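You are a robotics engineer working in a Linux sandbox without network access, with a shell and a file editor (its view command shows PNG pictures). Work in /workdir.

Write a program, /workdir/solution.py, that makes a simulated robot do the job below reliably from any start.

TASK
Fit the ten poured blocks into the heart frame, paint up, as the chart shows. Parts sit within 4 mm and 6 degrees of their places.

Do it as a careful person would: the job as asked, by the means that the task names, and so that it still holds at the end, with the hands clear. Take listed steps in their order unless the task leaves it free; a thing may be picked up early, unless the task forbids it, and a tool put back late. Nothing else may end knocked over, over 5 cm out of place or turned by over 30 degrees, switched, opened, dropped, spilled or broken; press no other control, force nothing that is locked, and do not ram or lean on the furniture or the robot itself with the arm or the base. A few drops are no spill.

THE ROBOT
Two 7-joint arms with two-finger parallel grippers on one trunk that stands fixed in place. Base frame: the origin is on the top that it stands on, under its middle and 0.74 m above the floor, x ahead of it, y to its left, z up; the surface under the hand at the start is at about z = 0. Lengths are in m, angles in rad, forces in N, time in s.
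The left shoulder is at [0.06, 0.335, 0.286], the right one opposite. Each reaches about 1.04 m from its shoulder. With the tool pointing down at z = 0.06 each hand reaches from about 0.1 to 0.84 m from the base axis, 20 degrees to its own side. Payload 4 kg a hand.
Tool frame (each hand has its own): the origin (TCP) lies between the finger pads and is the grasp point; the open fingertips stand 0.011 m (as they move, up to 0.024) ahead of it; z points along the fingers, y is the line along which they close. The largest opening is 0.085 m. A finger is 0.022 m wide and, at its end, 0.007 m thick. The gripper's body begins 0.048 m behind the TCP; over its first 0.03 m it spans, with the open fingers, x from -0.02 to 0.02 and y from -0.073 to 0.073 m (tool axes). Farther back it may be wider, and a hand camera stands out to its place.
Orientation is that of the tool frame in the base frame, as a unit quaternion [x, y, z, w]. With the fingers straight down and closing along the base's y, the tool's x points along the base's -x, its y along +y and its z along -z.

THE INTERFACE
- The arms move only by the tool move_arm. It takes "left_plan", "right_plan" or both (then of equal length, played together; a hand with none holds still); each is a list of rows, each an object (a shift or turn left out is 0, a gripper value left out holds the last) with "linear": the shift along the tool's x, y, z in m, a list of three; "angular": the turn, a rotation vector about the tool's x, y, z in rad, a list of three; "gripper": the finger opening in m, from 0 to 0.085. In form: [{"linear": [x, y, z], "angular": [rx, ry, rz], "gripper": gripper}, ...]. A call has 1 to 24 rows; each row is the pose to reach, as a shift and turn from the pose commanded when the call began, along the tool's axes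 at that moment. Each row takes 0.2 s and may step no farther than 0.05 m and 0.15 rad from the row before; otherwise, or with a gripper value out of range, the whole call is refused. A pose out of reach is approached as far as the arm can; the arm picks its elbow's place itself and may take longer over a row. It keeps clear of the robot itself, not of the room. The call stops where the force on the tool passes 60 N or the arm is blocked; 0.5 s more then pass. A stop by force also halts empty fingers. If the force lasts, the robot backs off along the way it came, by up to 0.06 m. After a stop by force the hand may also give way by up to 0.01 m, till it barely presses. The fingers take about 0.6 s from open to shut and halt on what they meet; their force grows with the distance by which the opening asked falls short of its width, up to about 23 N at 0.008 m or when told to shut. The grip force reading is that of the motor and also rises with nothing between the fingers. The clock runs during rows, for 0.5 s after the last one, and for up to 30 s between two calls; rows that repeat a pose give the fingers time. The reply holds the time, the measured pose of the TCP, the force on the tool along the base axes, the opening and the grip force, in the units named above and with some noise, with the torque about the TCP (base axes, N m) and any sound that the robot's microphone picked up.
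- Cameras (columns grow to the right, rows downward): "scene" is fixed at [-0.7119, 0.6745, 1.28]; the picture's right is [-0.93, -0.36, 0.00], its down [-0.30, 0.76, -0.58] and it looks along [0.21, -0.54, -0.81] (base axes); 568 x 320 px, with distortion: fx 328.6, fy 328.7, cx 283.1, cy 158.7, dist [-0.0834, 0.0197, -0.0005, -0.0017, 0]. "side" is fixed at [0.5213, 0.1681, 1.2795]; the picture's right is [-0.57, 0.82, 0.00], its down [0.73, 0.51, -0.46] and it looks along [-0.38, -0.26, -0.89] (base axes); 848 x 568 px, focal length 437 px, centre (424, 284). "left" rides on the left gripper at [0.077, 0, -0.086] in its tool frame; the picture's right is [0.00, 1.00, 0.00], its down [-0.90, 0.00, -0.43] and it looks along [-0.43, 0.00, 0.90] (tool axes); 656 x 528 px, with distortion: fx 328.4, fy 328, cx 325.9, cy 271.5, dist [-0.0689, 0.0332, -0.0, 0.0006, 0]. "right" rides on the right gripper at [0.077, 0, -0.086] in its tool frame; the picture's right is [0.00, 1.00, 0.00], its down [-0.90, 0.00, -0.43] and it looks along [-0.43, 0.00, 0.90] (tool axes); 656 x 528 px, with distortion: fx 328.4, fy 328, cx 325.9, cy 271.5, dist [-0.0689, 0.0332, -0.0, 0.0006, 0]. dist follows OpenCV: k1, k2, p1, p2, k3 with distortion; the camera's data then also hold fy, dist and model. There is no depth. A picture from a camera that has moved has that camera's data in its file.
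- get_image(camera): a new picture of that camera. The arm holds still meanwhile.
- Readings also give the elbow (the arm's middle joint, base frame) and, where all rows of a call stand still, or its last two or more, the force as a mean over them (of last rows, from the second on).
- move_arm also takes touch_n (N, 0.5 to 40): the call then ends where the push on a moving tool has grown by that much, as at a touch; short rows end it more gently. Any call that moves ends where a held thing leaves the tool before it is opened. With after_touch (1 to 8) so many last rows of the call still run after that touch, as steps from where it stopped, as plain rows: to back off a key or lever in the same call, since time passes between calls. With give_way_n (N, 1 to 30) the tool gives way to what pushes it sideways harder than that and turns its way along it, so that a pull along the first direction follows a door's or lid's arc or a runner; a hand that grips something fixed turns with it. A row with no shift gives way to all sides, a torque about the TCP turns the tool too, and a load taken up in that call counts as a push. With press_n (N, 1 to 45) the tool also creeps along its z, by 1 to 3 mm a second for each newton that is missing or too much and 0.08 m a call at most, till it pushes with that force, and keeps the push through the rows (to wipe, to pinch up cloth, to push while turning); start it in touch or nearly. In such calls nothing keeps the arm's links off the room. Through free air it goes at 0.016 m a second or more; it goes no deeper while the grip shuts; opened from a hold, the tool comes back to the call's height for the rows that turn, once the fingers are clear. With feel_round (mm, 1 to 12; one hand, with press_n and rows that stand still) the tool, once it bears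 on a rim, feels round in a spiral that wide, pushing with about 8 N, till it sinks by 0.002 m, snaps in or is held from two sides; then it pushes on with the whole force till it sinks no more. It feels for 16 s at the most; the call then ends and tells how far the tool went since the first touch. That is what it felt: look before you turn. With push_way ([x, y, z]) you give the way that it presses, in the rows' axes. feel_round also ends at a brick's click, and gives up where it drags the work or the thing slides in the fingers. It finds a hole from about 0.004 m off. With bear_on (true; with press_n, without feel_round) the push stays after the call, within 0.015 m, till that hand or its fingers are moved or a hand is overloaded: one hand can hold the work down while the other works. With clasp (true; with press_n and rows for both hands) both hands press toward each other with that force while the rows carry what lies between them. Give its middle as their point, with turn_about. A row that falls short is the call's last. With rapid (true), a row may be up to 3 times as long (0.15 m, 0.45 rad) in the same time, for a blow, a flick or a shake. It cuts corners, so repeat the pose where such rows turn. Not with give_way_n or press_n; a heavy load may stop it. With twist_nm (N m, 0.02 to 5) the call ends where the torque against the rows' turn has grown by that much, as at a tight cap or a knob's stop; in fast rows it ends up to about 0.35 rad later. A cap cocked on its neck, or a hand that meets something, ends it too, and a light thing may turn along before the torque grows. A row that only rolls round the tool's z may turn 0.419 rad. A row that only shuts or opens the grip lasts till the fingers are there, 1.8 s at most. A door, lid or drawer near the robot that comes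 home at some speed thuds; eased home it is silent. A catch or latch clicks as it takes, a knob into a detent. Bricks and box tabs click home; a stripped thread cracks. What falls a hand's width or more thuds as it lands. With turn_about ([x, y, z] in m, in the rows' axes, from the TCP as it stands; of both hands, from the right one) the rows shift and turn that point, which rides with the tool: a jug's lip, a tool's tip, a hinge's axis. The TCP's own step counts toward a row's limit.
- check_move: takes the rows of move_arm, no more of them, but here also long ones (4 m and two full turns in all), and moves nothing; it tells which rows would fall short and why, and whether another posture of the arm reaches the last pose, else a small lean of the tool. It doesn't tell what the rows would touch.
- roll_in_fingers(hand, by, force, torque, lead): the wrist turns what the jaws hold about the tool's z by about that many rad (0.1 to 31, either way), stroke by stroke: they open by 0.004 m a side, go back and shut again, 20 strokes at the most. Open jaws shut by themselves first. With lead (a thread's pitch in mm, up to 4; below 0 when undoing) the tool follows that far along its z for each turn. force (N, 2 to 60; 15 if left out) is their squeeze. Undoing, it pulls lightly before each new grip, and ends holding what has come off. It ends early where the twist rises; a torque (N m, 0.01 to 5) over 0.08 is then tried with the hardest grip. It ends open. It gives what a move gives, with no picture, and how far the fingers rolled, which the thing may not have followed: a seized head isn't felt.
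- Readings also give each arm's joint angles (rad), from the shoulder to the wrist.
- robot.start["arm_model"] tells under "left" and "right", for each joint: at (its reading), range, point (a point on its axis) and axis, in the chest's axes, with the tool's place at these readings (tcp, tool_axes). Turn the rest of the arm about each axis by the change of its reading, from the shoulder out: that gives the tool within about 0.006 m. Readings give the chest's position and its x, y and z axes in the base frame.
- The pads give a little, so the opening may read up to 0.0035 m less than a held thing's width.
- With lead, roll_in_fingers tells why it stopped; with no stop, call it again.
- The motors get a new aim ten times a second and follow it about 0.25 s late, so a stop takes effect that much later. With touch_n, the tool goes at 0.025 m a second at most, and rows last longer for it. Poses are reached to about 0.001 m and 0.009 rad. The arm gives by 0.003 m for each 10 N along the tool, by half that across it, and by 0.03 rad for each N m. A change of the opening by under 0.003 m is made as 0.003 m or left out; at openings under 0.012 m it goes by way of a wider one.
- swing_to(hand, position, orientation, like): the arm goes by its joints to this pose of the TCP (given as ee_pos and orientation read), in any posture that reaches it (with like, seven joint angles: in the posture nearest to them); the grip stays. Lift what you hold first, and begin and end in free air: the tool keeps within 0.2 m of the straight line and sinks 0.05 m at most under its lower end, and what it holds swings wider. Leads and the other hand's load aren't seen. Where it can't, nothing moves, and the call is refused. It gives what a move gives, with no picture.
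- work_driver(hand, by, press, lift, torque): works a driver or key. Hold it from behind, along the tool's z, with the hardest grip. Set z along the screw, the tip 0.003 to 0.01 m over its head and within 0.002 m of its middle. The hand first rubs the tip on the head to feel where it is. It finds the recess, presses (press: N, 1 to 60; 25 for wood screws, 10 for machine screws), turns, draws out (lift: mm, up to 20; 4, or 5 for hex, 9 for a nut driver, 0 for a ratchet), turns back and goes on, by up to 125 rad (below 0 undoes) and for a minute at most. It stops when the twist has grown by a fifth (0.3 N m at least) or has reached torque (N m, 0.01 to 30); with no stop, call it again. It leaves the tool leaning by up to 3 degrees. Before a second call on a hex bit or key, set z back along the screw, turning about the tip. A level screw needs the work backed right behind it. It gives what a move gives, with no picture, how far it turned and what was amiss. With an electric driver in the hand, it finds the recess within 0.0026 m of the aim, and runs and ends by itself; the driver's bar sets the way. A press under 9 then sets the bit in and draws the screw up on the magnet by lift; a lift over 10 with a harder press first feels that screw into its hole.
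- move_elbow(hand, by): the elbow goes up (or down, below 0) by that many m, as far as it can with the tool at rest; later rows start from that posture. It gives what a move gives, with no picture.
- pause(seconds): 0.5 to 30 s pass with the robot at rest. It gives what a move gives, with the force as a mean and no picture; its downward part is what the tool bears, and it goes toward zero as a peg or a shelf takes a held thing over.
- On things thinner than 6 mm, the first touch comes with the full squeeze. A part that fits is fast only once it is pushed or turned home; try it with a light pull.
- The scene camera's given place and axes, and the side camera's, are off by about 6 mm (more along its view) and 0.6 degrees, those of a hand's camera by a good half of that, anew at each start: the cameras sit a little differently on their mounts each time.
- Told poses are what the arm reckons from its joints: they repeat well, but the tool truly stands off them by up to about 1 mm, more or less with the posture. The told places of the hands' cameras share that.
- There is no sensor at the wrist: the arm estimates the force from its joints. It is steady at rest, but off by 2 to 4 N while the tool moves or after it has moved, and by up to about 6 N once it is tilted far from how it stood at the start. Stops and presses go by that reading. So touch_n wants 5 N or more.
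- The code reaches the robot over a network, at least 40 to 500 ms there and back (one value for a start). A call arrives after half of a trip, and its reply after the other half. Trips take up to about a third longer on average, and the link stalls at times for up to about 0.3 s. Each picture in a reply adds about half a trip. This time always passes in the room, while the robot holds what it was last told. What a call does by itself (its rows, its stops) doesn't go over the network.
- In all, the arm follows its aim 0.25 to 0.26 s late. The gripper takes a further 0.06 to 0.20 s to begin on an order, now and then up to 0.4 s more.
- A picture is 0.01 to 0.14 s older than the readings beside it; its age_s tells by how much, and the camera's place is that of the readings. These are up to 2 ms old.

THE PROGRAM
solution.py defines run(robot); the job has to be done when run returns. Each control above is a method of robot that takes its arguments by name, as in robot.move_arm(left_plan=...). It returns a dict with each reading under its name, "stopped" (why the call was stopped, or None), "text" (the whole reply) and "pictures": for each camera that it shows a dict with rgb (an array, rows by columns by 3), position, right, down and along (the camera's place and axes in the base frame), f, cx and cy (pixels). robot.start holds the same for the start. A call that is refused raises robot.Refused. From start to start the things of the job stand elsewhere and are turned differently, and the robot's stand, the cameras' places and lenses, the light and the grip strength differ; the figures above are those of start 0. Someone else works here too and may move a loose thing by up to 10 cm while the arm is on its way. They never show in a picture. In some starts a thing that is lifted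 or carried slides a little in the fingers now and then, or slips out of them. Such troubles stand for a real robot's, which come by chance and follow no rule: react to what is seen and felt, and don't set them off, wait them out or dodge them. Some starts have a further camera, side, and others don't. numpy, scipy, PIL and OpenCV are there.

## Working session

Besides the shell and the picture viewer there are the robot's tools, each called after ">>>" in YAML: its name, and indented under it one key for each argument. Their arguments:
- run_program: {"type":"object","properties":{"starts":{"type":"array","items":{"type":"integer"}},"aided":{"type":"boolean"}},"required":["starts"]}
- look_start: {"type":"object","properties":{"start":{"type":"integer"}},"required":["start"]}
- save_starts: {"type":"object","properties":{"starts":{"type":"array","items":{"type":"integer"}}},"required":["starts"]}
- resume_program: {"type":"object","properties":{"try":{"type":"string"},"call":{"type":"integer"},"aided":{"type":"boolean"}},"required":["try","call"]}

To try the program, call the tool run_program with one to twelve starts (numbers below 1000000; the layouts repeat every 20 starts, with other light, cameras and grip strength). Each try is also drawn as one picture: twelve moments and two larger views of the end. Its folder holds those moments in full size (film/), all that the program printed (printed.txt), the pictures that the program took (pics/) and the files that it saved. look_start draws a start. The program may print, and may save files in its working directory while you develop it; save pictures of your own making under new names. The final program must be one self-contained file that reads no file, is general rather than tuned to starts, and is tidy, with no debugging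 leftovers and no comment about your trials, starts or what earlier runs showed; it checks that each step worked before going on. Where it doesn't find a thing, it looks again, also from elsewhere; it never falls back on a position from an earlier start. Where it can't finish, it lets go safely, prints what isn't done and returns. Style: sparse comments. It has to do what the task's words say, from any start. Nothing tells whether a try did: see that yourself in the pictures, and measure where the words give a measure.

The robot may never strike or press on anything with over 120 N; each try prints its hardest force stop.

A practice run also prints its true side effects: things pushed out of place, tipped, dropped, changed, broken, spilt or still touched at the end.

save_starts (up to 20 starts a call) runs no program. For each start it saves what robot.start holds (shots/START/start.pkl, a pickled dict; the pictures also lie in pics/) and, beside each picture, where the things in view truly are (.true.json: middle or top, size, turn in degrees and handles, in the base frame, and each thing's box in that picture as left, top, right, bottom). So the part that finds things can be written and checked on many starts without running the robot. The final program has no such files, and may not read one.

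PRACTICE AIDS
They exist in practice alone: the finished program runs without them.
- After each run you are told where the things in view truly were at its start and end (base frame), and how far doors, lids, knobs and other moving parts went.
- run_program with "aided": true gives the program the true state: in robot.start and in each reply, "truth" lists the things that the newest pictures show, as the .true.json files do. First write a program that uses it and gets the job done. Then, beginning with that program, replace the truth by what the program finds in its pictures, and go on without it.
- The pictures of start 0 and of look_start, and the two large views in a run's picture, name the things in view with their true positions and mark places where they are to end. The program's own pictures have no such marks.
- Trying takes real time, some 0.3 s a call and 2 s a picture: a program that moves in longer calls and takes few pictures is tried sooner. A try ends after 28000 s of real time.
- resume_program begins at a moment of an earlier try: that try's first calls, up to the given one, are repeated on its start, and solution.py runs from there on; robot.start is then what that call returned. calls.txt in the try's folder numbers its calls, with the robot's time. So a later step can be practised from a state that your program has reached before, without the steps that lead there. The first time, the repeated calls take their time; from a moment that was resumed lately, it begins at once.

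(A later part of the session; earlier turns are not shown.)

```bash
cd /workdir && cat dev/p5_job.py
```

```text
GRIP_DEPTH, SPARE, HOVER = 9 * MM, 21 * MM, 45 * MM
LEANS = (0, 0.25, -0.25, 0.45, -0.45, 0.65, -0.65, 0.85, -0.85)
DEPTHS = np.array([13, 9, 5.5, 3]) * MM
LOOKOUTS = np.array([(0.33, -0.12), (0.33, 0.15), (0.42, 0.42), (0.14, 0.6), (0.14, 0.08), (0.14, -0.08), (0.42, -0.42),
                     (0.14, -0.6)])
Grasp = namedtuple("Grasp", "cost arm stance width opening held")
# A block's pose as it is let go, the one in which it comes to rest, and the fingers' opening for that.
Landing = namedtuple("Landing", "risk release rest opening")


def hand_height(stance, opening):
    """How far the hand's lowest point is above the table."""
    up = tool_at(stance)[2, :3]
    return stance[2] + (np.vstack([finger_boxes(opening), BODY_BOXES]) * up).min(1).sum(1).min()


def hand_gap(stance, opening, points):
    """The least gap between the hand and these points or the table."""
    local = apply(inv(tool_at(stance)), points)
    near = local[(norm(local[:, :2], axis=1) < 0.14) & (local[:, 2] < 0.06)]
    return min(box_gap(np.vstack([finger_boxes(opening), BODY_BOXES]), near), hand_height(stance, opening))


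def load_gap(block, T, points):
    """The least gap between a carried block's box and these points."""
    box = np.array([[[*block.outline.min(0), -block.height], [*block.outline.max(0), 0]]])
    local = apply(inv(T), points)
    return box_gap(box, local[norm(local, axis=1) < 0.12])


def landing_on(face, block, held, width):
    """How to let a held block go so that it settles on this face, tipping over if need be."""
    normal = block.normals[face]
    axis = np.cross(normal, held[2, :3])
    axis /= norm(axis) + 1e-12
    tilts = list(itertools.takewhile(lambda t: block.face_toward(turned(normal, axis, t)) == face,
                                     np.arange(0, 1.5, 0.04)))
    options = []
    for tilt in tilts:
        down = turned(normal, axis, tilt)
        slant = np.arccos(np.clip(down @ held[2, :3], -1, 1))
        if slant > 1.13:
            continue
        T = block.set_on(down)
        tool, corners = T @ inv(held), block.corners(T)
        opening = width + (8 * MM if abs(tool[2, 1]) > 0.15 else SPARE)
        drop = max(2 * MM - hand_height(stance_of(tool), opening), 0)
        margin = tilts[-1] - tilt - drop / 0.02
        if margin > 0.08 and drop < 7 * MM:
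            pivot = pose(corners[corners[:, 2].argmin()])
            rest = pivot @ from_twist(np.r_[0, 0, 0, T[:3, :3] @ axis * tilt]) @ inv(pivot) @ T
            risk = 3 * tilt + 25 * max(0.3 - margin, 0) + 6 * max(slant - 0.8, 0) + 200 * drop
            # A block that stands on a corner and falls onto a finger tends to roll off the wrong way.
            on_corner = norm(np.ptp(corners[corners[:, 2] < 1.5 * MM], axis=0)) < 0.012
            risk += 9 * (on_corner and tilt * norm(np.cross(axis, held[1, :3])) > 0.3)
            options.append(Landing(risk, lifted(T, drop), lifted(rest, -block.corners(rest)[:, 2].min()), opening))
            if tilt == 0 and drop == 0 and slant < 0.8:
                break
    return min(options, key=lambda landing: landing.risk, default=None)


class Job:
    def __init__(self, robot):
        self.arms = [Arm(robot, "left"), Arm(robot, "right")]
        self.scene = Scene([arm.shoulder for arm in self.arms])
        self.arm = None
        self.held, self.held_seen, self.width = None, False, WIDTH

    # Moving and looking

    def route(self, arm, start, goal, opening, load=None):
        """Stances that lead clear of all things from start to goal; load is (block, its pose in the tool)."""
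        points = self.scene.obstacles(load and load[0])
        lowest = min(start[2], goal[2])
        for rise, bulge in sorted(itertools.product((0, 0.015, 0.03, 0.06, 0.12, 0.2, 0.28), (0, -0.07, 0.07, -0.14)),
                                  key=lambda way: 3 * way[0] + abs(way[1])):
            arc = arm.arc(start, goal, bulge)
            arc[:, 2] = np.maximum(arc[:, 2], lowest + rise)
            if any(arm.spare_reach(stance) < 0 for stance in arc[1:-1]) and (bulge or rise):
                continue
            way = [start, *arc, goal]
            if all(hand_gap(stance, opening, points) > 0.012
                   and (not load or load_gap(load[0], tool_at(stance) @ load[1], points) > 0.005)
                   for stance in in_steps(list(arc), 0.02, 0.2)):
                return [s for s, before in zip(way[1:], way) if norm(s - before) > 1e-6] or [goal]
        return None

    def way_to(self, arm, goal, opening=0.0):
        load = (self.scene.held, self.held) if self.scene.held and arm is self.arm else None
        return self.route(arm, arm.stance, goal, max(arm.opening, opening), load)

    def travel(self, arm, goal, opening=None):
        way = self.way_to(arm, goal, opening or 0)
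        if way is None:
            raise Setback("there is no clear way")
        if not arm.follow(way, 0.03 if self.scene.held else 0.045, opening):
            raise Setback("the move was cut short")

    def park(self, arm):
        spot = arm.upright(np.array([0.24, 0.56 * arm.side, 0.36]), 0)
        if norm(arm.stance[:3] - spot[:3]) > 0.03:
            arm.straighten()
            self.travel(arm, arm.upright(spot[:3], np.clip(arm.winding(arm.stance), -2, 2)))

    def use(self, arm):
        for other in self.arms:
            if other is not arm:
                self.park(other)
        self.arm = arm
        if not self.scene.held:
            arm.straighten()

    def look(self, arm):
        view = arm.view()
        if self.scene.held and arm is self.arm:
            self.measure_held(view)
        self.scene.observe(view, arm.calibrated)
        return view

    def arms_for(self, point):
        """The two arms, the one that gets to the point with more ease first."""
        def unease(arm):
            stance = arm.upright(point, 0)
            return norm(stance[:3] - point) + 0.05 * arm.strain(stance) - 0.04 * (arm is self.arm)

        return sorted(self.arms, key=unease)

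    def look_at(self, point, height, winding=None, arm=None, aside=0.0):
        """Takes a picture from above the point; aside moves the camera outward, for a slanting view."""
        point = np.r_[point[:2], height]
        arm = arm or self.arms_for(point)[0]
        self.use(arm)
        winding = np.clip(arm.winding(arm.stance), -2.2, 2.2) if winding is None else winding
        points = self.scene.obstacles(self.scene.held)
        for rise, turn, outward in itertools.product((0, 0.06, 0.14, 0.24), (0, 0.7, -0.7), np.unique([0, aside])[::-1]):
            wound = np.clip(winding + turn, -2.5, 2.5)
            stance = arm.upright(point + [0, 0, rise] + outward * tool_at(arm.upright(point, wound))[:3, 0], wound)
            way = hand_gap(stance, arm.opening, points) > 0.025 and self.way_to(arm, stance)
            if way and arm.reaches(way):
                self.travel(arm, stance)
                return self.look(arm)
        raise Setback("the arm cannot get there to look")

    # Finding the things

    def survey(self):
        """Reads the chart, then finds the frame and the blocks in pictures from high up."""
        views = []
        for arm in self.arms:
            for x, lean in ((0.34, -0.5), (0.28, 0.2)):
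                stance = arm.unwound(np.array([x, 0.245 * arm.side, 0.4, 0.15 * arm.side, lean, 0]))
                arm.follow([raised(arm.stance, max(0.33 - arm.stance[2], 0)), stance], 0.045, 0.085)
                views.append(arm.view())
        self.read_chart(views)
        self.scene.search = PaintSearch(self.scene.blocks)
        for view in views:
            self.scene.observe(view, False)

    def read_chart(self, views):
        scene = self.scene
        for attempt in range(6):
            score, chart = max((search_chart(view) for view in views), key=lambda found: found[0])
            arm = self.arms[int(chart[1, 3] < 0) ^ (attempt // 2 % 2)]
            self.use(arm)
            if score > 0.15:
                scene.set_chart(chart)
                yaw = yaw_of(chart) + np.pi / 2
                spot = apply(pose(chart[:3, 3], yaw), [-0.065, 0, 0.165 + 0.02 * (attempt % 2)])
                self.travel(arm, arm.unwound(np.r_[spot, yaw, -0.55, 0]))
            else:
                arm.follow([arm.unwound(np.array([0.3, 0.3 * arm.side * (attempt % 2), 0.42, 0.3 * arm.side, -0.6, 0]))])
            views = [arm.view()]
            fit = max((fit_chart(views[0], T, scene.blocks) for T in (chart, search_chart(views[0])[1])),
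                      key=lambda fit: fit.score)
            if fit.score > 0.8 and fit.seen > 0.93:
                scene.set_chart(fit.pose)
                read_paint(views[0], fit.pose, scene.blocks)
                return
        raise Setback("the chart could not be read")

    def find_frame(self, arm=None):
        """Looks where the frame was last, and then, with an empty hand, over the whole table."""
        scene = self.scene
        looks = [] if scene.frame is None else [(scene.frame[:3, 3], height, None, arm) for height in (0.19, 0.3)]
        for look in looks + ([] if scene.held else [(spot, 0.3, 0.0) for spot in LOOKOUTS]):
            self.look_at(*look)
            if scene.frame_seen:
                return
        raise Setback("the frame is not to be seen")

    def examine(self, block, spot, attempt):
        """Looks at a spot from all round, for a block that may have fallen over."""
        arm = self.arms_for(np.r_[spot[:2], 0.16])[attempt % 3 == 2]
        self.use(arm)
        if not arm.calibrated:
            self.calibrate(arm)
        arm.grip(0.085)
        views = []
        for winding in np.array([2.1, 0.5, -1.0, -2.5]) * (-1) ** attempt:
            with suppress(Setback):
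                views.append(self.look_at(spot, 0.165, winding, arm, 0.05))
            if block.pose is not None:
                return
        if len(views) > 1:
            self.scene.find_fallen(views, spot, block)

    def searches(self, block):
        """The steps of a search: where the block was last, then at unknown things, then everywhere."""
        scene = self.scene
        last = self.arm.stance[:3] if block.last_seen is None else block.last_seen

        def unknown(radius):
            spots = [s for s in scene.strangers if norm(s - last) < radius and norm(s - scene.frame[:3, 3]) < WORK_RADIUS]
            return sorted(spots, key=lambda spot: norm(spot - last))

        if block.last_seen is not None:
            yield partial(self.look_at, last, 0.2)
            yield partial(self.examine, block, (unknown(0.22) + [last])[0], 0)
        yield from (partial(self.look_at, spot, 0.17) for spot in unknown(2)[:6])
        yield from (partial(self.look_at, spot, 0.3, 0.0) for spot in LOOKOUTS)
        for attempt in (1, 2):
            spots = unknown(2)[:4] + [last] * (block.last_seen is not None)
            yield from (partial(self.examine, block, spot, attempt) for spot in spots)

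    def find_block(self, block):
        for search in self.searches(block):
            with suppress(Setback):
                search()
            if block.pose is not None:
                return
        raise Setback("the block is nowhere to be seen")

    def calibrate(self, arm):
        """Finds how the arm's camera sits, by looking at the frame from three sides."""
        scene = self.scene
        for attempt in range(3):
            sightings = []
            start = (1.9 - 0.4 * attempt) * np.sign(arm.winding(arm.stance) + 1e-6)
            for height, winding in ((0.22, start), (0.15, 0), (0.19, -start)):
                view = self.look_at(scene.frame[:3, 3], height + 0.025 * attempt, winding, arm)
                fit = max((fit_frame(view, scene.frame, scene.mask(view), 10, rough) for rough in (False, True)),
                          key=lambda fit: fit.score)
                if fit.score > 0.7 - 0.05 * attempt and fit.seen > 0.4:
                    sightings.append((view.tool, inv(view.pose) @ fit.pose))
                    mount, error = fit_mount(arm.told_mount, sightings)
                    if error < 0.8 * MM:
                        arm.mount, arm.calibrated = mount, len(sightings) == 3
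            if arm.calibrated:
                self.look(arm)
                return
            self.find_frame()
        raise Setback("the camera could not be calibrated")

    # Choosing a grasp

    def cost_at(self, arm, stance, opening, points, needed):
        strain = arm.strain(stance)
        if np.isinf(strain):
            return strain
        gap = hand_gap(stance, opening, points)
        return strain + 150 * max(needed + 0.006 - gap, 0) if gap > needed else np.inf

    def detour(self, arm, stance):
        return 0.8 * (arm is not self.arm) + 0.05 * abs(stance[3] - arm.stance[3])

    def grasps(self, block, T, kinds=(0,), leans=(0,), shifts=(0,), depths=(GRIP_DEPTH,)):
        """The ways to take a block that lies at T by these kinds of pinch, best first."""
        points = self.scene.obstacles(block)
        points = points[norm(points - T[:3, 3], axis=1) < 0.42]
        found = {}
        for kind, lean, shift, depth in itertools.product(kinds, leans, shifts, depths):
            pinch, by_edges = block.pinches[kind], kind > 1
            if abs(T[2, :3] @ pinch.across) > (0.4 if by_edges else 0.75) or by_edges and (lean or shift):
                continue
            poses = enumerate(block.pinch_poses(T[2, :3], pinch, lean, shift, depth))
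            for (flip, tool), arm in itertools.product(poses, self.arms):
                stance = arm.unwound(stance_for(T, inv(tool)))
                key = arm, kind, lean, shift, flip, depth > GRIP_DEPTH
                if key in found or np.isinf(self.cost_at(arm, stance, pinch.width, points, 0)):
                    continue
                cost, spare = min((self.cost_at(arm, stance, pinch.width + spare, points, 0.5 * MM)
                                   + 40 * (SPARE - spare), spare) for spare in (SPARE, 9 * MM))
                cost += arm.strain(backed(stance, HOVER)) / 2 + self.detour(arm, stance)
                cost += 2 * abs(lean) + 60 * abs(shift) + 2 * by_edges
                cost += np.interp(depth, DEPTHS[::-1], (2.1, 1.4, 0.3, 0))
                if np.isfinite(cost):
                    found[key] = Grasp(cost, arm, stance, pinch.width, pinch.width + spare, inv(tool_at(stance)) @ T)
        return sorted(found.values(), key=lambda grasp: grasp.cost)

    def direct_plans(self, block, T):
        """Pairs of a grasp and the stance at which it puts the block in its place, best first."""
        plans = []
        for grasp in self.grasps(block, T) if tilt_of(T) < 0.1 else []:
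            goal = grasp.arm.unwound(stance_for(self.scene.frame @ block.home, grasp.held))
            cost = self.cost_at(grasp.arm, goal, WIDTH + SPARE, self.scene.fixed, 0.006) + 0.1 * abs(goal[3] - grasp.stance[3])
            if np.isfinite(cost):
                plans.append((grasp._replace(cost=grasp.cost + cost), goal))
< truncated lines 300-376 >
...pose)[1, 3]) > 0.6 * MM
        if shifted or fit.score < 0.95:
            starts = [prior @ pose((0, 0, z), roll=roll) for z in (0, -3 * MM, -6 * MM) for roll in (0, -0.2, 0.2)]
            slid = max((fit_paint(view, block, prior, SLID, view.free, start) for start in starts), key=lambda f: f.score)
            if shifted or slid.score > fit.score + 0.03:
                fit = slid
        self.held_seen = fit.score > 0.75
        if self.held_seen:
            self.held = inv(tool) @ fit.pose
        block.pose = tool @ self.held

    def approach(self, block, grasp):
        """Goes over the block; gives the grasp's stance for the block as it is seen from there."""
        arm, scene, stance = grasp.arm, self.scene, grasp.stance
        level = scene.level(block)
        for _ in range(4):
            self.travel(arm, backed(stance, HOVER), grasp.opening)
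            self.look(arm)
            if level and block not in scene.measured:
                scene.lose(block)
                raise Setback("the block is not where it was")
            planned, stance = stance, arm.onward(stance_for(scene.resting(block, block.pose), grasp.held))
            if apart(stance, planned) > 0.02 or hand_gap(stance, grasp.opening, scene.obstacles(block)) < -1 * MM:
                raise Setback("the block has been moved")
            if apart(stance, planned) < 0.01:
                break
        return stance

    def pick(self, block, grasp):
        arm, scene = grasp.arm, self.scene
        stance = self.approach(block, grasp)
        arm.follow([backed(stance, HOVER - 0.01), stance], 0.005, touch_n=8)
        if apart(arm.stance, stance) > 2.5 * MM:
            scene.lose(block)
            raise Setback("the fingers met something on the way down")
        arm.grip(0.0)
        if abs(arm.opening - grasp.width + 1 * MM) > 3.5 * MM:
            arm.grip(grasp.opening)
            scene.lose(block)
            raise Setback("the fingers did not close on the block's faces")
        block.pose = expected = arm.tool @ grasp.held
        if scene.level(block):
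            self.look(arm)
        block.pose = expected if block.pose is None else block.pose
        scene.held, self.held, self.width = block, inv(arm.tool) @ block.pose, grasp.width
        if not arm.follow([self.carrying(arm.stance, block, self.held)], 0.015):
            raise Setback("the lift was cut short")

    def release(self, opening, rest=None):
        """Lets the held block go and draws the fingers off it; rest is where it is to tip to."""
        arm, block = self.arm, self.scene.held
        block.pose = arm.tool @ self.held if rest is None else rest
        arm.grip(opening)
        self.scene.held = None
        arm.follow([backed(arm.stance, distance) for distance in (0.004, 0.012, 0.06)], 0.025 if rest is None else 0.006)
        if rest is None:
            self.look(arm)
        else:
            arm.follow([raised(arm.stance, 0.07)])
            self.scene.lose(block)

    def set_down(self, block, landing):
        arm = self.arm
        self.travel(arm, self.carrying(arm.unwound(stance_for(landing.release, self.held)), block, self.held))
        self.look(arm)
        if load_gap(block, landing.release, self.scene.obstacles(block)) < 0.003:
            raise Setback("the spot is not free")
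        goal = arm.onward(stance_for(landing.release, self.held))
        if arm.follow([raised(goal, 0.008)], 0.005, touch_n=8):
            arm.follow([raised(goal, -1.2 * MM)], 0.0015, touch_n=6)
        self.release(landing.opening, landing.rest if tilt_of(landing.release) > 0.01 else None)

    def aim(self, block, offset, rise=0.0):
        """The stance that brings the held block to this offset from its place."""
        T = self.scene.frame @ pose((*offset, rise)) @ block.home
        return stance_for(levelled(T, T[2, 3]), self.held)

    def line_up(self, block):
        """Brings the block over its way in, as seen with the frame in one picture."""
        arm, scene = self.arm, self.scene
        self.travel(arm, self.carrying(arm.unwound(self.aim(block, scene.entry(block)[0])), block, self.held))
        for _ in range(7):
            self.look(arm)
            if not scene.frame_seen:
                self.find_frame(arm)
            offset, room = scene.entry(block)
            goal = arm.onward(self.aim(block, offset))
            if room < 0.2 * MM:
                raise Setback("there is no room for the block")
            depth = scene.frame[2, 3] + block.home[2, 3] - hand_height(goal, WIDTH)
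            if not self.held_seen or abs(goal[4]) > 0.2 or depth > MEDIUM - LOW + 0.3 * MM:
                raise Setback("the block sits badly in the fingers")
            tops = [FRAME_TOP] + [b.pose[2, 3] for b in scene.in_frame(block) if abs(b.strip - block.strip) < 2]
            hover = raised(goal, max(tops) - (FRAME_TOP - RECESS) + 5 * MM)
            error = np.abs(arm.stance - hover) * [1, 1, 0.05, 0.05, 0.03, 0.02]
            if norm(error) < max(0.4 * room, 0.7 * MM):
                return [hover, goal]
            if norm(error) > 0.012:
                self.travel(arm, self.carrying(arm.unwound(goal), block, self.held))
                continue
            way = [raised(hover, max(arm.stance[2] - hover[2] - 4 * MM, 0)), hover]
            if room > 2.4 * MM and norm(error) < 0.005:
                return [*way, goal]
            if not arm.follow(way, 0.008):
                raise Setback("the move was cut short")
        raise Setback("the block could not be lined up")

    def insert(self, block):
        arm, scene = self.arm, self.scene
        for _ in range(3):
            *way, goal = self.line_up(block)
            arm.follow([*way, raised(goal, 1.0 * MM)], 0.0028, touch_n=6)
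            self.look(arm)
            if arm.stance[2] < self.aim(block, (0, 0))[2] + 4 * MM:
                break
            arm.follow([self.carrying(arm.stance, block, self.held)], 0.008)
        else:
            block.misfits += 1
            raise Setback("the block does not go in")
        seat = arm.onward(self.aim(block, scene.seat(block)))
        arm.follow([raised(seat, 0.8 * MM), raised(seat, -0.5 * MM)], 0.0015, touch_n=10)
        self.release(WIDTH + SPARE)
        if not scene.placed(block):
            raise Setback("the block is not in its place")

    def drag(self, block, shift):
        """Presses the shut fingers on a block and draws it along by this shift."""
        scene = self.scene
        T = scene.resting(block, block.pose)
        face = block.face_toward(T[2, :3])
        touch = apply(T, block.centre) + [0, 0, block.radii[face] / (block.normals[face] @ T[2, :3]) + finger_reach(0)]
        points = scene.obstacles(block)
        options = []
        for arm, turn in itertools.product(self.arms, np.arange(8) * np.pi / 4):
            stance = arm.unwound(np.r_[touch, yaw_of(T) + turn, 0, 0])
            cost = sum(self.cost_at(arm, s, 0, points, 0.5 * MM) for s in (stance, shifted(stance, shift)))
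            options.append((cost + self.detour(arm, stance), arm, stance))
        cost, arm, stance = min(options, key=lambda option: option[0])
        if np.isinf(cost):
            raise Setback("the fingers cannot get at the block")
        self.use(arm)
        if not arm.calibrated:
            return self.calibrate(arm)
        self.travel(arm, raised(stance, HOVER), 0.0)
        arm.follow([raised(stance, 0.008)], 0.005, touch_n=8)
        arm.follow([raised(stance, -0.005)], 0.001, touch_n=5)
        arm.follow([shifted(arm.stance, shift)], 0.002, press_n=6)
        arm.follow([raised(arm.stance, dz) for dz in (0.004, 0.06)], 0.025)
        arm.grip(WIDTH + SPARE)
        block.pose = pose(shift) @ T
        self.look(arm)
        if block not in scene.measured:
            scene.lose(block)

    def can_grip(self, block, T):
        return bool(self.grasps(block, T, range(4), (0, 0.45, -0.45), (0,), DEPTHS[1:3]))

    def free_up(self, block, freeing):
        """Draws a block that cannot be gripped to where it can be, takes away what hems it in, or stirs it."""
        scene = self.scene
        T = scene.resting(block, block.pose)
        points = scene.obstacles(block)
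        points = points[points[:, 2] > block.corners(T)[:, 2].min() + 3 * MM]
        least = min(block.gap(T, points), 0) - 1 * MM
        for length, turn in itertools.product((0.008, 0.014, 0.022, 0.032), np.arange(16) * np.pi / 8):
            shift = apply(pose(yaw=yaw_of(scene.frame) + turn), [length, 0])
            if (all(block.gap(pose(shift * part) @ T, points) > least for part in (0.35, 0.7, 1))
                    and self.can_grip(block, pose(0.85 * shift) @ T)):
                return self.drag(block, shift)
        pinch = min(block.pinches, key=lambda pinch: abs(T[2, :3] @ pinch.across))
        stance = stance_of(T @ next(block.pinch_poses(T[2, :3], pinch, 0, 0, GRIP_DEPTH)))
        gaps = {b: hand_gap(stance, pinch.width + SPARE, apply(b.pose, b.shell))
                for b in scene.standing(block) if b not in freeing}
        hemming = [b for b in sorted(gaps, key=gaps.get) if gaps[b] < 2 * MM]
        hemming = [b for b in hemming if self.can_grip(b, scene.resting(b, b.pose))] or hemming * scene.level(block)
        if hemming and len(freeing) < 2:
            return self.advance(hemming[0], (*freeing, block))
        self.drag(block, apply(pose(yaw=yaw_of(T) + len(block.awkward_spots) * np.pi / 2), [0.012, 0]))

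    def make_room(self, block):
        """Draws the neighbour that stands most in the way back to its place, and a little beyond."""
        scene = self.scene
        outline = apply(scene.frame @ block.home, block.rim)
        other = min(scene.in_frame(block), key=lambda b: outside(b.outline, apply(inv(b.pose), outline)[:, :2]).min())
        away = [np.sign(other.strip - block.strip), (other.strip == block.strip) * np.sign(other.home[1, 3] - block.home[1, 3])]
        shift = apply(scene.frame @ other.home, np.multiply(away, 1.8 * MM)) - other.pose[:3, 3]
        self.drag(other, shift * [1, 1, 0])

    def advance(self, block, freeing=()):
        """Takes one step toward having the block in its place, or out of the way of the ones it hems in."""
        scene = self.scene
        if block.pose is None:
            return self.find_block(block)
        others = scene.in_frame(block)
        if others and not freeing and all(scene.placed(b) for b in others):
            if block.misfits > 1 or scene.entry(block)[1] < 0.35 * MM:
                block.misfits = 0
                return self.make_room(block)
        for grasp, goal, landing in self.plans(block, bool(freeing)):
            self.use(grasp.arm)
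            if not grasp.arm.calibrated:
                return self.calibrate(grasp.arm)
            if self.feasible(block, grasp, goal):
                lying_on = block.face_toward(-block.pose[2, :3])
                self.pick(block, grasp)
                if landing is None:
                    return self.insert(block)
                block.turn_overs[lying_on, block.face_toward(-landing.rest[2, :3])] += 1
                return self.set_down(block, landing)
        self.free_up(block, freeing)

    def put_aside(self, block):
        arm = self.arm
        arm.follow([self.carrying(arm.stance, block, self.held)], 0.01)
        arm.straighten()
        landings = filter(None, (landing_on(face, block, self.held, self.width) for face in (0, *block.sides, 1)))
        spots = (spot for landing in landings for spot in self.free_spots(arm, block, self.held, arm.stance, landing))
        for spot in itertools.islice(spots, 3):
            with suppress(Setback):
                return self.set_down(block, spot)
            if arm.opening < 0.01:
                return
        arm.follow([raised(arm.stance, -block.corners(arm.tool @ self.held)[:, 2].min())], 0.002, touch_n=6)
        self.release(self.width + 8 * MM, arm.tool @ self.held)

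    def recover(self):
        """Leaves the hand empty and in free air, with whatever it held lying on the table."""
        arm, scene = self.arm, self.scene
        if scene.held:
            arm.grip(0.0)
        if scene.held and arm.opening > 0.01:
            self.put_aside(scene.held)
        if scene.held:
            scene.held.pose = arm.tool @ self.held
            scene.lose(scene.held)
            scene.held = None
        arm.follow([backed(arm.stance, 0.02), raised(arm.stance, max(0.15 - arm.stance[2], 0.02))], 0.02)
        arm.grip(WIDTH + SPARE)
        self.look(arm)

    def next_block(self):
        """The chart's order is low, medium, tall; a strip is filled from the lobes down."""
        left = [b for b in self.scene.blocks if not self.scene.placed(b)]
        strays = [b for b in left if b.last_seen is not None and b.pose is None or b in self.scene.in_frame()]
        if strays:
            return max(strays, key=lambda b: np.inf if b.pose is None else b.corners(b.pose)[:, 2].max())
        ready = [b for k, b in enumerate(left) if b.height == left[0].height and all(a.strip != b.strip for a in left[:k])]

        def effort(block):
            plans = [] if block.pose is None else self.direct_plans(block, self.scene.resting(block, block.pose))
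            return plans[0][0].cost if plans else 10

        return min(ready, key=effort, default=None)

    def confirm(self):
        """Measures all blocks anew from above; one that is not seen in its place counts as lost."""
        scene, seen = self.scene, set()
        arm = self.arm if self.arm.calibrated else None
        for winding in (None, 1.6, -1.6):
            self.look_at(scene.frame[:3, 3], 0.17, winding, arm)
            seen |= scene.measured
            if len(seen) == len(scene.blocks):
                break
        for block in set(scene.blocks) - seen:
            scene.lose(block)
        return all(scene.placed(block) for block in scene.blocks)

    def work(self):
        self.survey()
        if self.scene.frame is None:
            self.find_frame()
        steps = Counter()
        while max(steps.values(), default=0) < 20:
            block = self.next_block()
            steps[block] += 1
            try:
                if block is not None:
                    self.advance(block)
                elif self.confirm():
                    return
            except Setback as setback:
                print(f"{block.name if block else 'last check'}: {setback}")
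                self.recover()

    def withdraw(self):
        for arm in self.arms:
            arm.follow([raised(arm.stance, max(0.3 - arm.stance[2], 0))], 0.03)


def run(robot):
    job = Job(robot)
    try:
        job.work()
    except Setback as reason:
        print("Stopped:", reason)
    job.withdraw()
    left = [b.name for b in job.scene.blocks if job.scene.frame is None or not job.scene.placed(b)]
    print("Not done: " + ", ".join(left) if left else "All ten blocks are in their places.")
```

```bash
cd /workdir && sed -n 296,380p dev/p5_job.py; cat dev/h_tumble.py dev/h_frame.py; cat dev/ev.sh
```

```text
            goal = grasp.arm.unwound(stance_for(self.scene.frame @ block.home, grasp.held))
            cost = self.cost_at(grasp.arm, goal, WIDTH + SPARE, self.scene.fixed, 0.006) + 0.1 * abs(goal[3] - grasp.stance[3])
            if np.isfinite(cost):
                plans.append((grasp._replace(cost=grasp.cost + cost), goal))
        return sorted(plans, key=lambda plan: plan[0].cost)

    def free_spots(self, arm, block, held, start, landing):
        """The landing, moved to free spots of the table, nearest first and each time turned another way."""
        scene = self.scene
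        points = scene.obstacles(block)
        spots = grid(np.arange(0.14, 0.52, 0.025), scene.frame[1, 3] + np.arange(-0.35, 0.36, 0.025)).reshape(-1, 2)
        radius = norm(np.vstack([block.corners(landing.release), block.corners(landing.rest)])[:, :2], axis=1).max()
        room = cKDTree(points[:, :2]).query(spots)[0] - radius
        for spot in block.awkward_spots[-3:]:
            room[norm(spots - spot, axis=1) < 0.05] = 0
        spots, room = spots[room > 0.012], room[room > 0.012]
        detour = norm(spots - start[:2], axis=1) + 0.5 * norm(spots - scene.frame[:2, 3], axis=1) + 8 * np.maximum(0.04 - room, 0)
        outward = (spots - arm.shoulder[:2]) / norm(spots - arm.shoulder[:2], axis=1)[:, None]
        tool = landing.release @ inv(held)
        turns = wrap(np.arange(8) * np.pi / 4)
        yaws = start[3] + turns - stance_of(tool)[3]
        costs = [detour + 0.03 * abs(turn) + 0.3 * np.abs(outward @ apply(pose(yaw=yaw), tool[:3, 2])[:2] - 0.3 * norm(tool[:2, 2]))
                 for turn, yaw in zip(turns, yaws)]
        offered = set()
        for turn, k in zip(*np.unravel_index(np.argsort(costs, axis=None)[:600], np.shape(costs))):
            if turn in offered:
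                continue
            release, rest = (pose((*spots[k], 0), yaws[turn]) @ T for T in (landing.release, landing.rest))
            if self.cost_at(arm, arm.unwound(stance_for(release, held)), landing.opening, points, 1 * MM) < 1.6:
                if tilt_of(rest) > 0.1 or any(grasp.cost < 2 for grasp, _ in self.direct_plans(block, rest)):
                    offered.add(turn)
                    yield landing._replace(release=release, rest=rest)

    def plans(self, block, aside=False):
        """Grasps with their goals: in the frame if it can be, else paint up on the table, else on a side."""
        T = self.scene.resting(block, block.pose)
        direct = [] if aside else self.direct_plans(block, T)
        for grasp, goal in direct:
            if grasp.cost < 4:
                yield grasp, goal, None
        block.awkward_spots.append(T[:2, 3])
        # From an end face a block can be turned paint up in one go; from the other sides it has to tip.
        effort = {0: 0} | {face: 5 + 3 * abs(block.normals[face, 0]) for face in block.sides if tilt_of(T) > 0.6}
        lying_on = block.face_toward(-T[2, :3])
        grasps = self.grasps(block, T, range(4), LEANS, (0, 0.008, -0.008), DEPTHS)[:200]
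        options = []
        for grasp, face in itertools.product(grasps, effort):
            landing = landing_on(face, block, grasp.held, grasp.width)
            if landing:
                repeats = block.turn_overs[lying_on, face] + (0 < face == lying_on)
                options.append((grasp.cost + landing.risk + effort[face] + 4 * repeats, grasp, landing, face))
        for _, grasp, landing, face in sorted(options, key=lambda option: option[0])[:30]:
            for spot in itertools.islice(self.free_spots(grasp.arm, block, grasp.held, grasp.stance, landing), 2):
                yield grasp, grasp.arm.unwound(stance_for(spot.release, grasp.held)), spot
        for grasp, goal in direct:
            yield grasp, goal, None

    def carrying(self, stance, block, held):
        """The stance, lifted till the block's foot is above all other blocks."""
        tops = [TALL] + [b.pose[2, 3] for b in self.scene.standing(block)]
        foot = block.corners(tool_at(stance) @ held)[:, 2].min()
        return raised(stance, max(max(tops) + 10 * MM - foot, 0))

    def feasible(self, block, grasp, goal):
        arm = grasp.arm
        hover = backed(grasp.stance, HOVER)
        up, over = (self.carrying(stance, block, grasp.held) for stance in (grasp.stance, goal))
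        there = self.way_to(arm, hover, grasp.opening)
        back = self.route(arm, up, over, grasp.width, (block, grasp.held))
        return bool(there and back) and arm.reaches([*there, grasp.stance, up, *back, goal])

    # Handling a block

    def measure_held(self, view):
        """Finds the held block's pose anew, in case it has slid in the fingers."""
        block, tool = self.scene.held, self.arm.tool
        if self.arm.opening < 0.01:
            raise Setback("the block has slipped out of the fingers")
        prior = tool @ self.held
        fit = fit_paint(view, block, prior, GRIPPED, view.free)
        shifted = abs((inv(prior) @ fit.pose)[1, 3]) > 0.6 * MM
        if shifted or fit.score < 0.95:
            starts = [prior @ pose((0, 0, z), roll=roll) for z in (0, -3 * MM, -6 * MM) for roll in (0, -0.2, 0.2)]
            slid = max((fit_paint(view, block, prior, SLID, view.free, start) for start in starts), key=lambda f: f.score)
            if shifted or slid.score > fit.score + 0.03:

_H = {}
_insert = Job.insert
def _rng(job):
    if 'rng' not in _H:
        _H['rng'] = rng = np.random.default_rng(7 + int(abs(job.arms[0].told_mount[0, 3]) * 1e7 + abs(job.scene.chart[1, 3]) * 1e5))
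        _H['todo'] = {k: rng.choice(['table', 'frame', 'no'], p=[.5, .3, .2]) for k in range(10)}
    return _H['rng']
def _toss(job, block):
    """practice only: lets a block fall, to exercise the recovery"""
    scene, arm, rng = job.scene, job.arm, _rng(job)
    k = scene.blocks.index(block); where = _H['todo'].pop(k, 'no')
    if where == 'no': return _insert(job, block)
    here = arm.stance.copy(); here[2] = job.aim(block, (0, 0))[2]
    for _ in range(60):
        st = arm.unwound(job.aim(block, rng.uniform(-.022, .022, 2))) if where == 'frame' else here + np.r_[rng.uniform(-.02, .02, 2), 0, 0, 0, 0]
        xy = (tool_at(st) @ job.held)[:2, 3]
        st[3] += rng.uniform(-.4, .4)
        if where == 'table': st[4], st[5] = (rng.uniform(-.3, .3), rng.choice([-1, 1]) * rng.uniform(.85, 1.1)) if rng.random() < .6 else (rng.choice([-1, 1]) * rng.uniform(.9, 1.15), rng.uniform(-.5, .5))
        elif rng.random() < .4: st[4], st[5] = rng.uniform(-.6, .6), rng.choice([-1, 1]) * rng.uniform(.4, .9)
        st = job.carrying(raised(st, -.03), block, job.held); st[:2] += xy - (tool_at(st) @ job.held)[:2, 3]
        way = job.route(arm, arm.stance, st, .06, (block, job.held))
        if job.cost_at(arm, st, .06, scene.obstacles(block), .012) < .8 and way and arm.reaches(way): break
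    else: return _insert(job, block)
    job.travel(arm, st); print('TOSS', where, k, _st(st))
    arm.grip(.06); arm.follow([backed(arm.stance, .04)]); arm.grip(0.0)
    raise Setback('tossed')
Job.insert = _toss

_H = {}
_pick = Job.pick
def _shift_frame(job, block, grasp):
    """practice only: falsifies the frame's pose, as if someone had moved it"""
    s = job.scene
    if 'rng' not in _H:
        _H['rng'] = np.random.default_rng(int(abs(job.arms[0].told_mount[0, 3]) * 1e7 + abs(s.chart[1, 3]) * 1e5)); _H['todo'] = set(_H['rng'].choice(10, 3, replace=False).tolist())
    rng = _H['rng']; _pick(job, block, grasp)
    k = s.blocks.index(block)
    if k in _H['todo']:
        _H['todo'].discard(k); a = rng.uniform(0, 6.28); d = rng.uniform(.02, .1)
        F = pose((d * np.cos(a), d * np.sin(a), 0)) @ s.frame @ pose(yaw=rng.uniform(-.3, .3))
        for b in s.in_frame(): b.pose = F @ inv(s.frame) @ b.pose
        s.frame = F; print('FRAME SHIFT', k, '%.3f' % d)
Job.pick = _shift_frame
#!/bin/bash
grep -n "^[a-zA-Z=]\|SETDOWN\|DRAG\|solid\|FALLEN\|swing" runs/$1/log.txt | awk '{k=$0; sub(/^[0-9]+:(== c[0-9]+ t[0-9]+)?/,"",k); sub(/\[.*/,"",k); if(k!=p && !(k==pp && n++>3))print; pp=p; p=k}' | cut -c1-${3:-125} | tail -${2:-40}
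```

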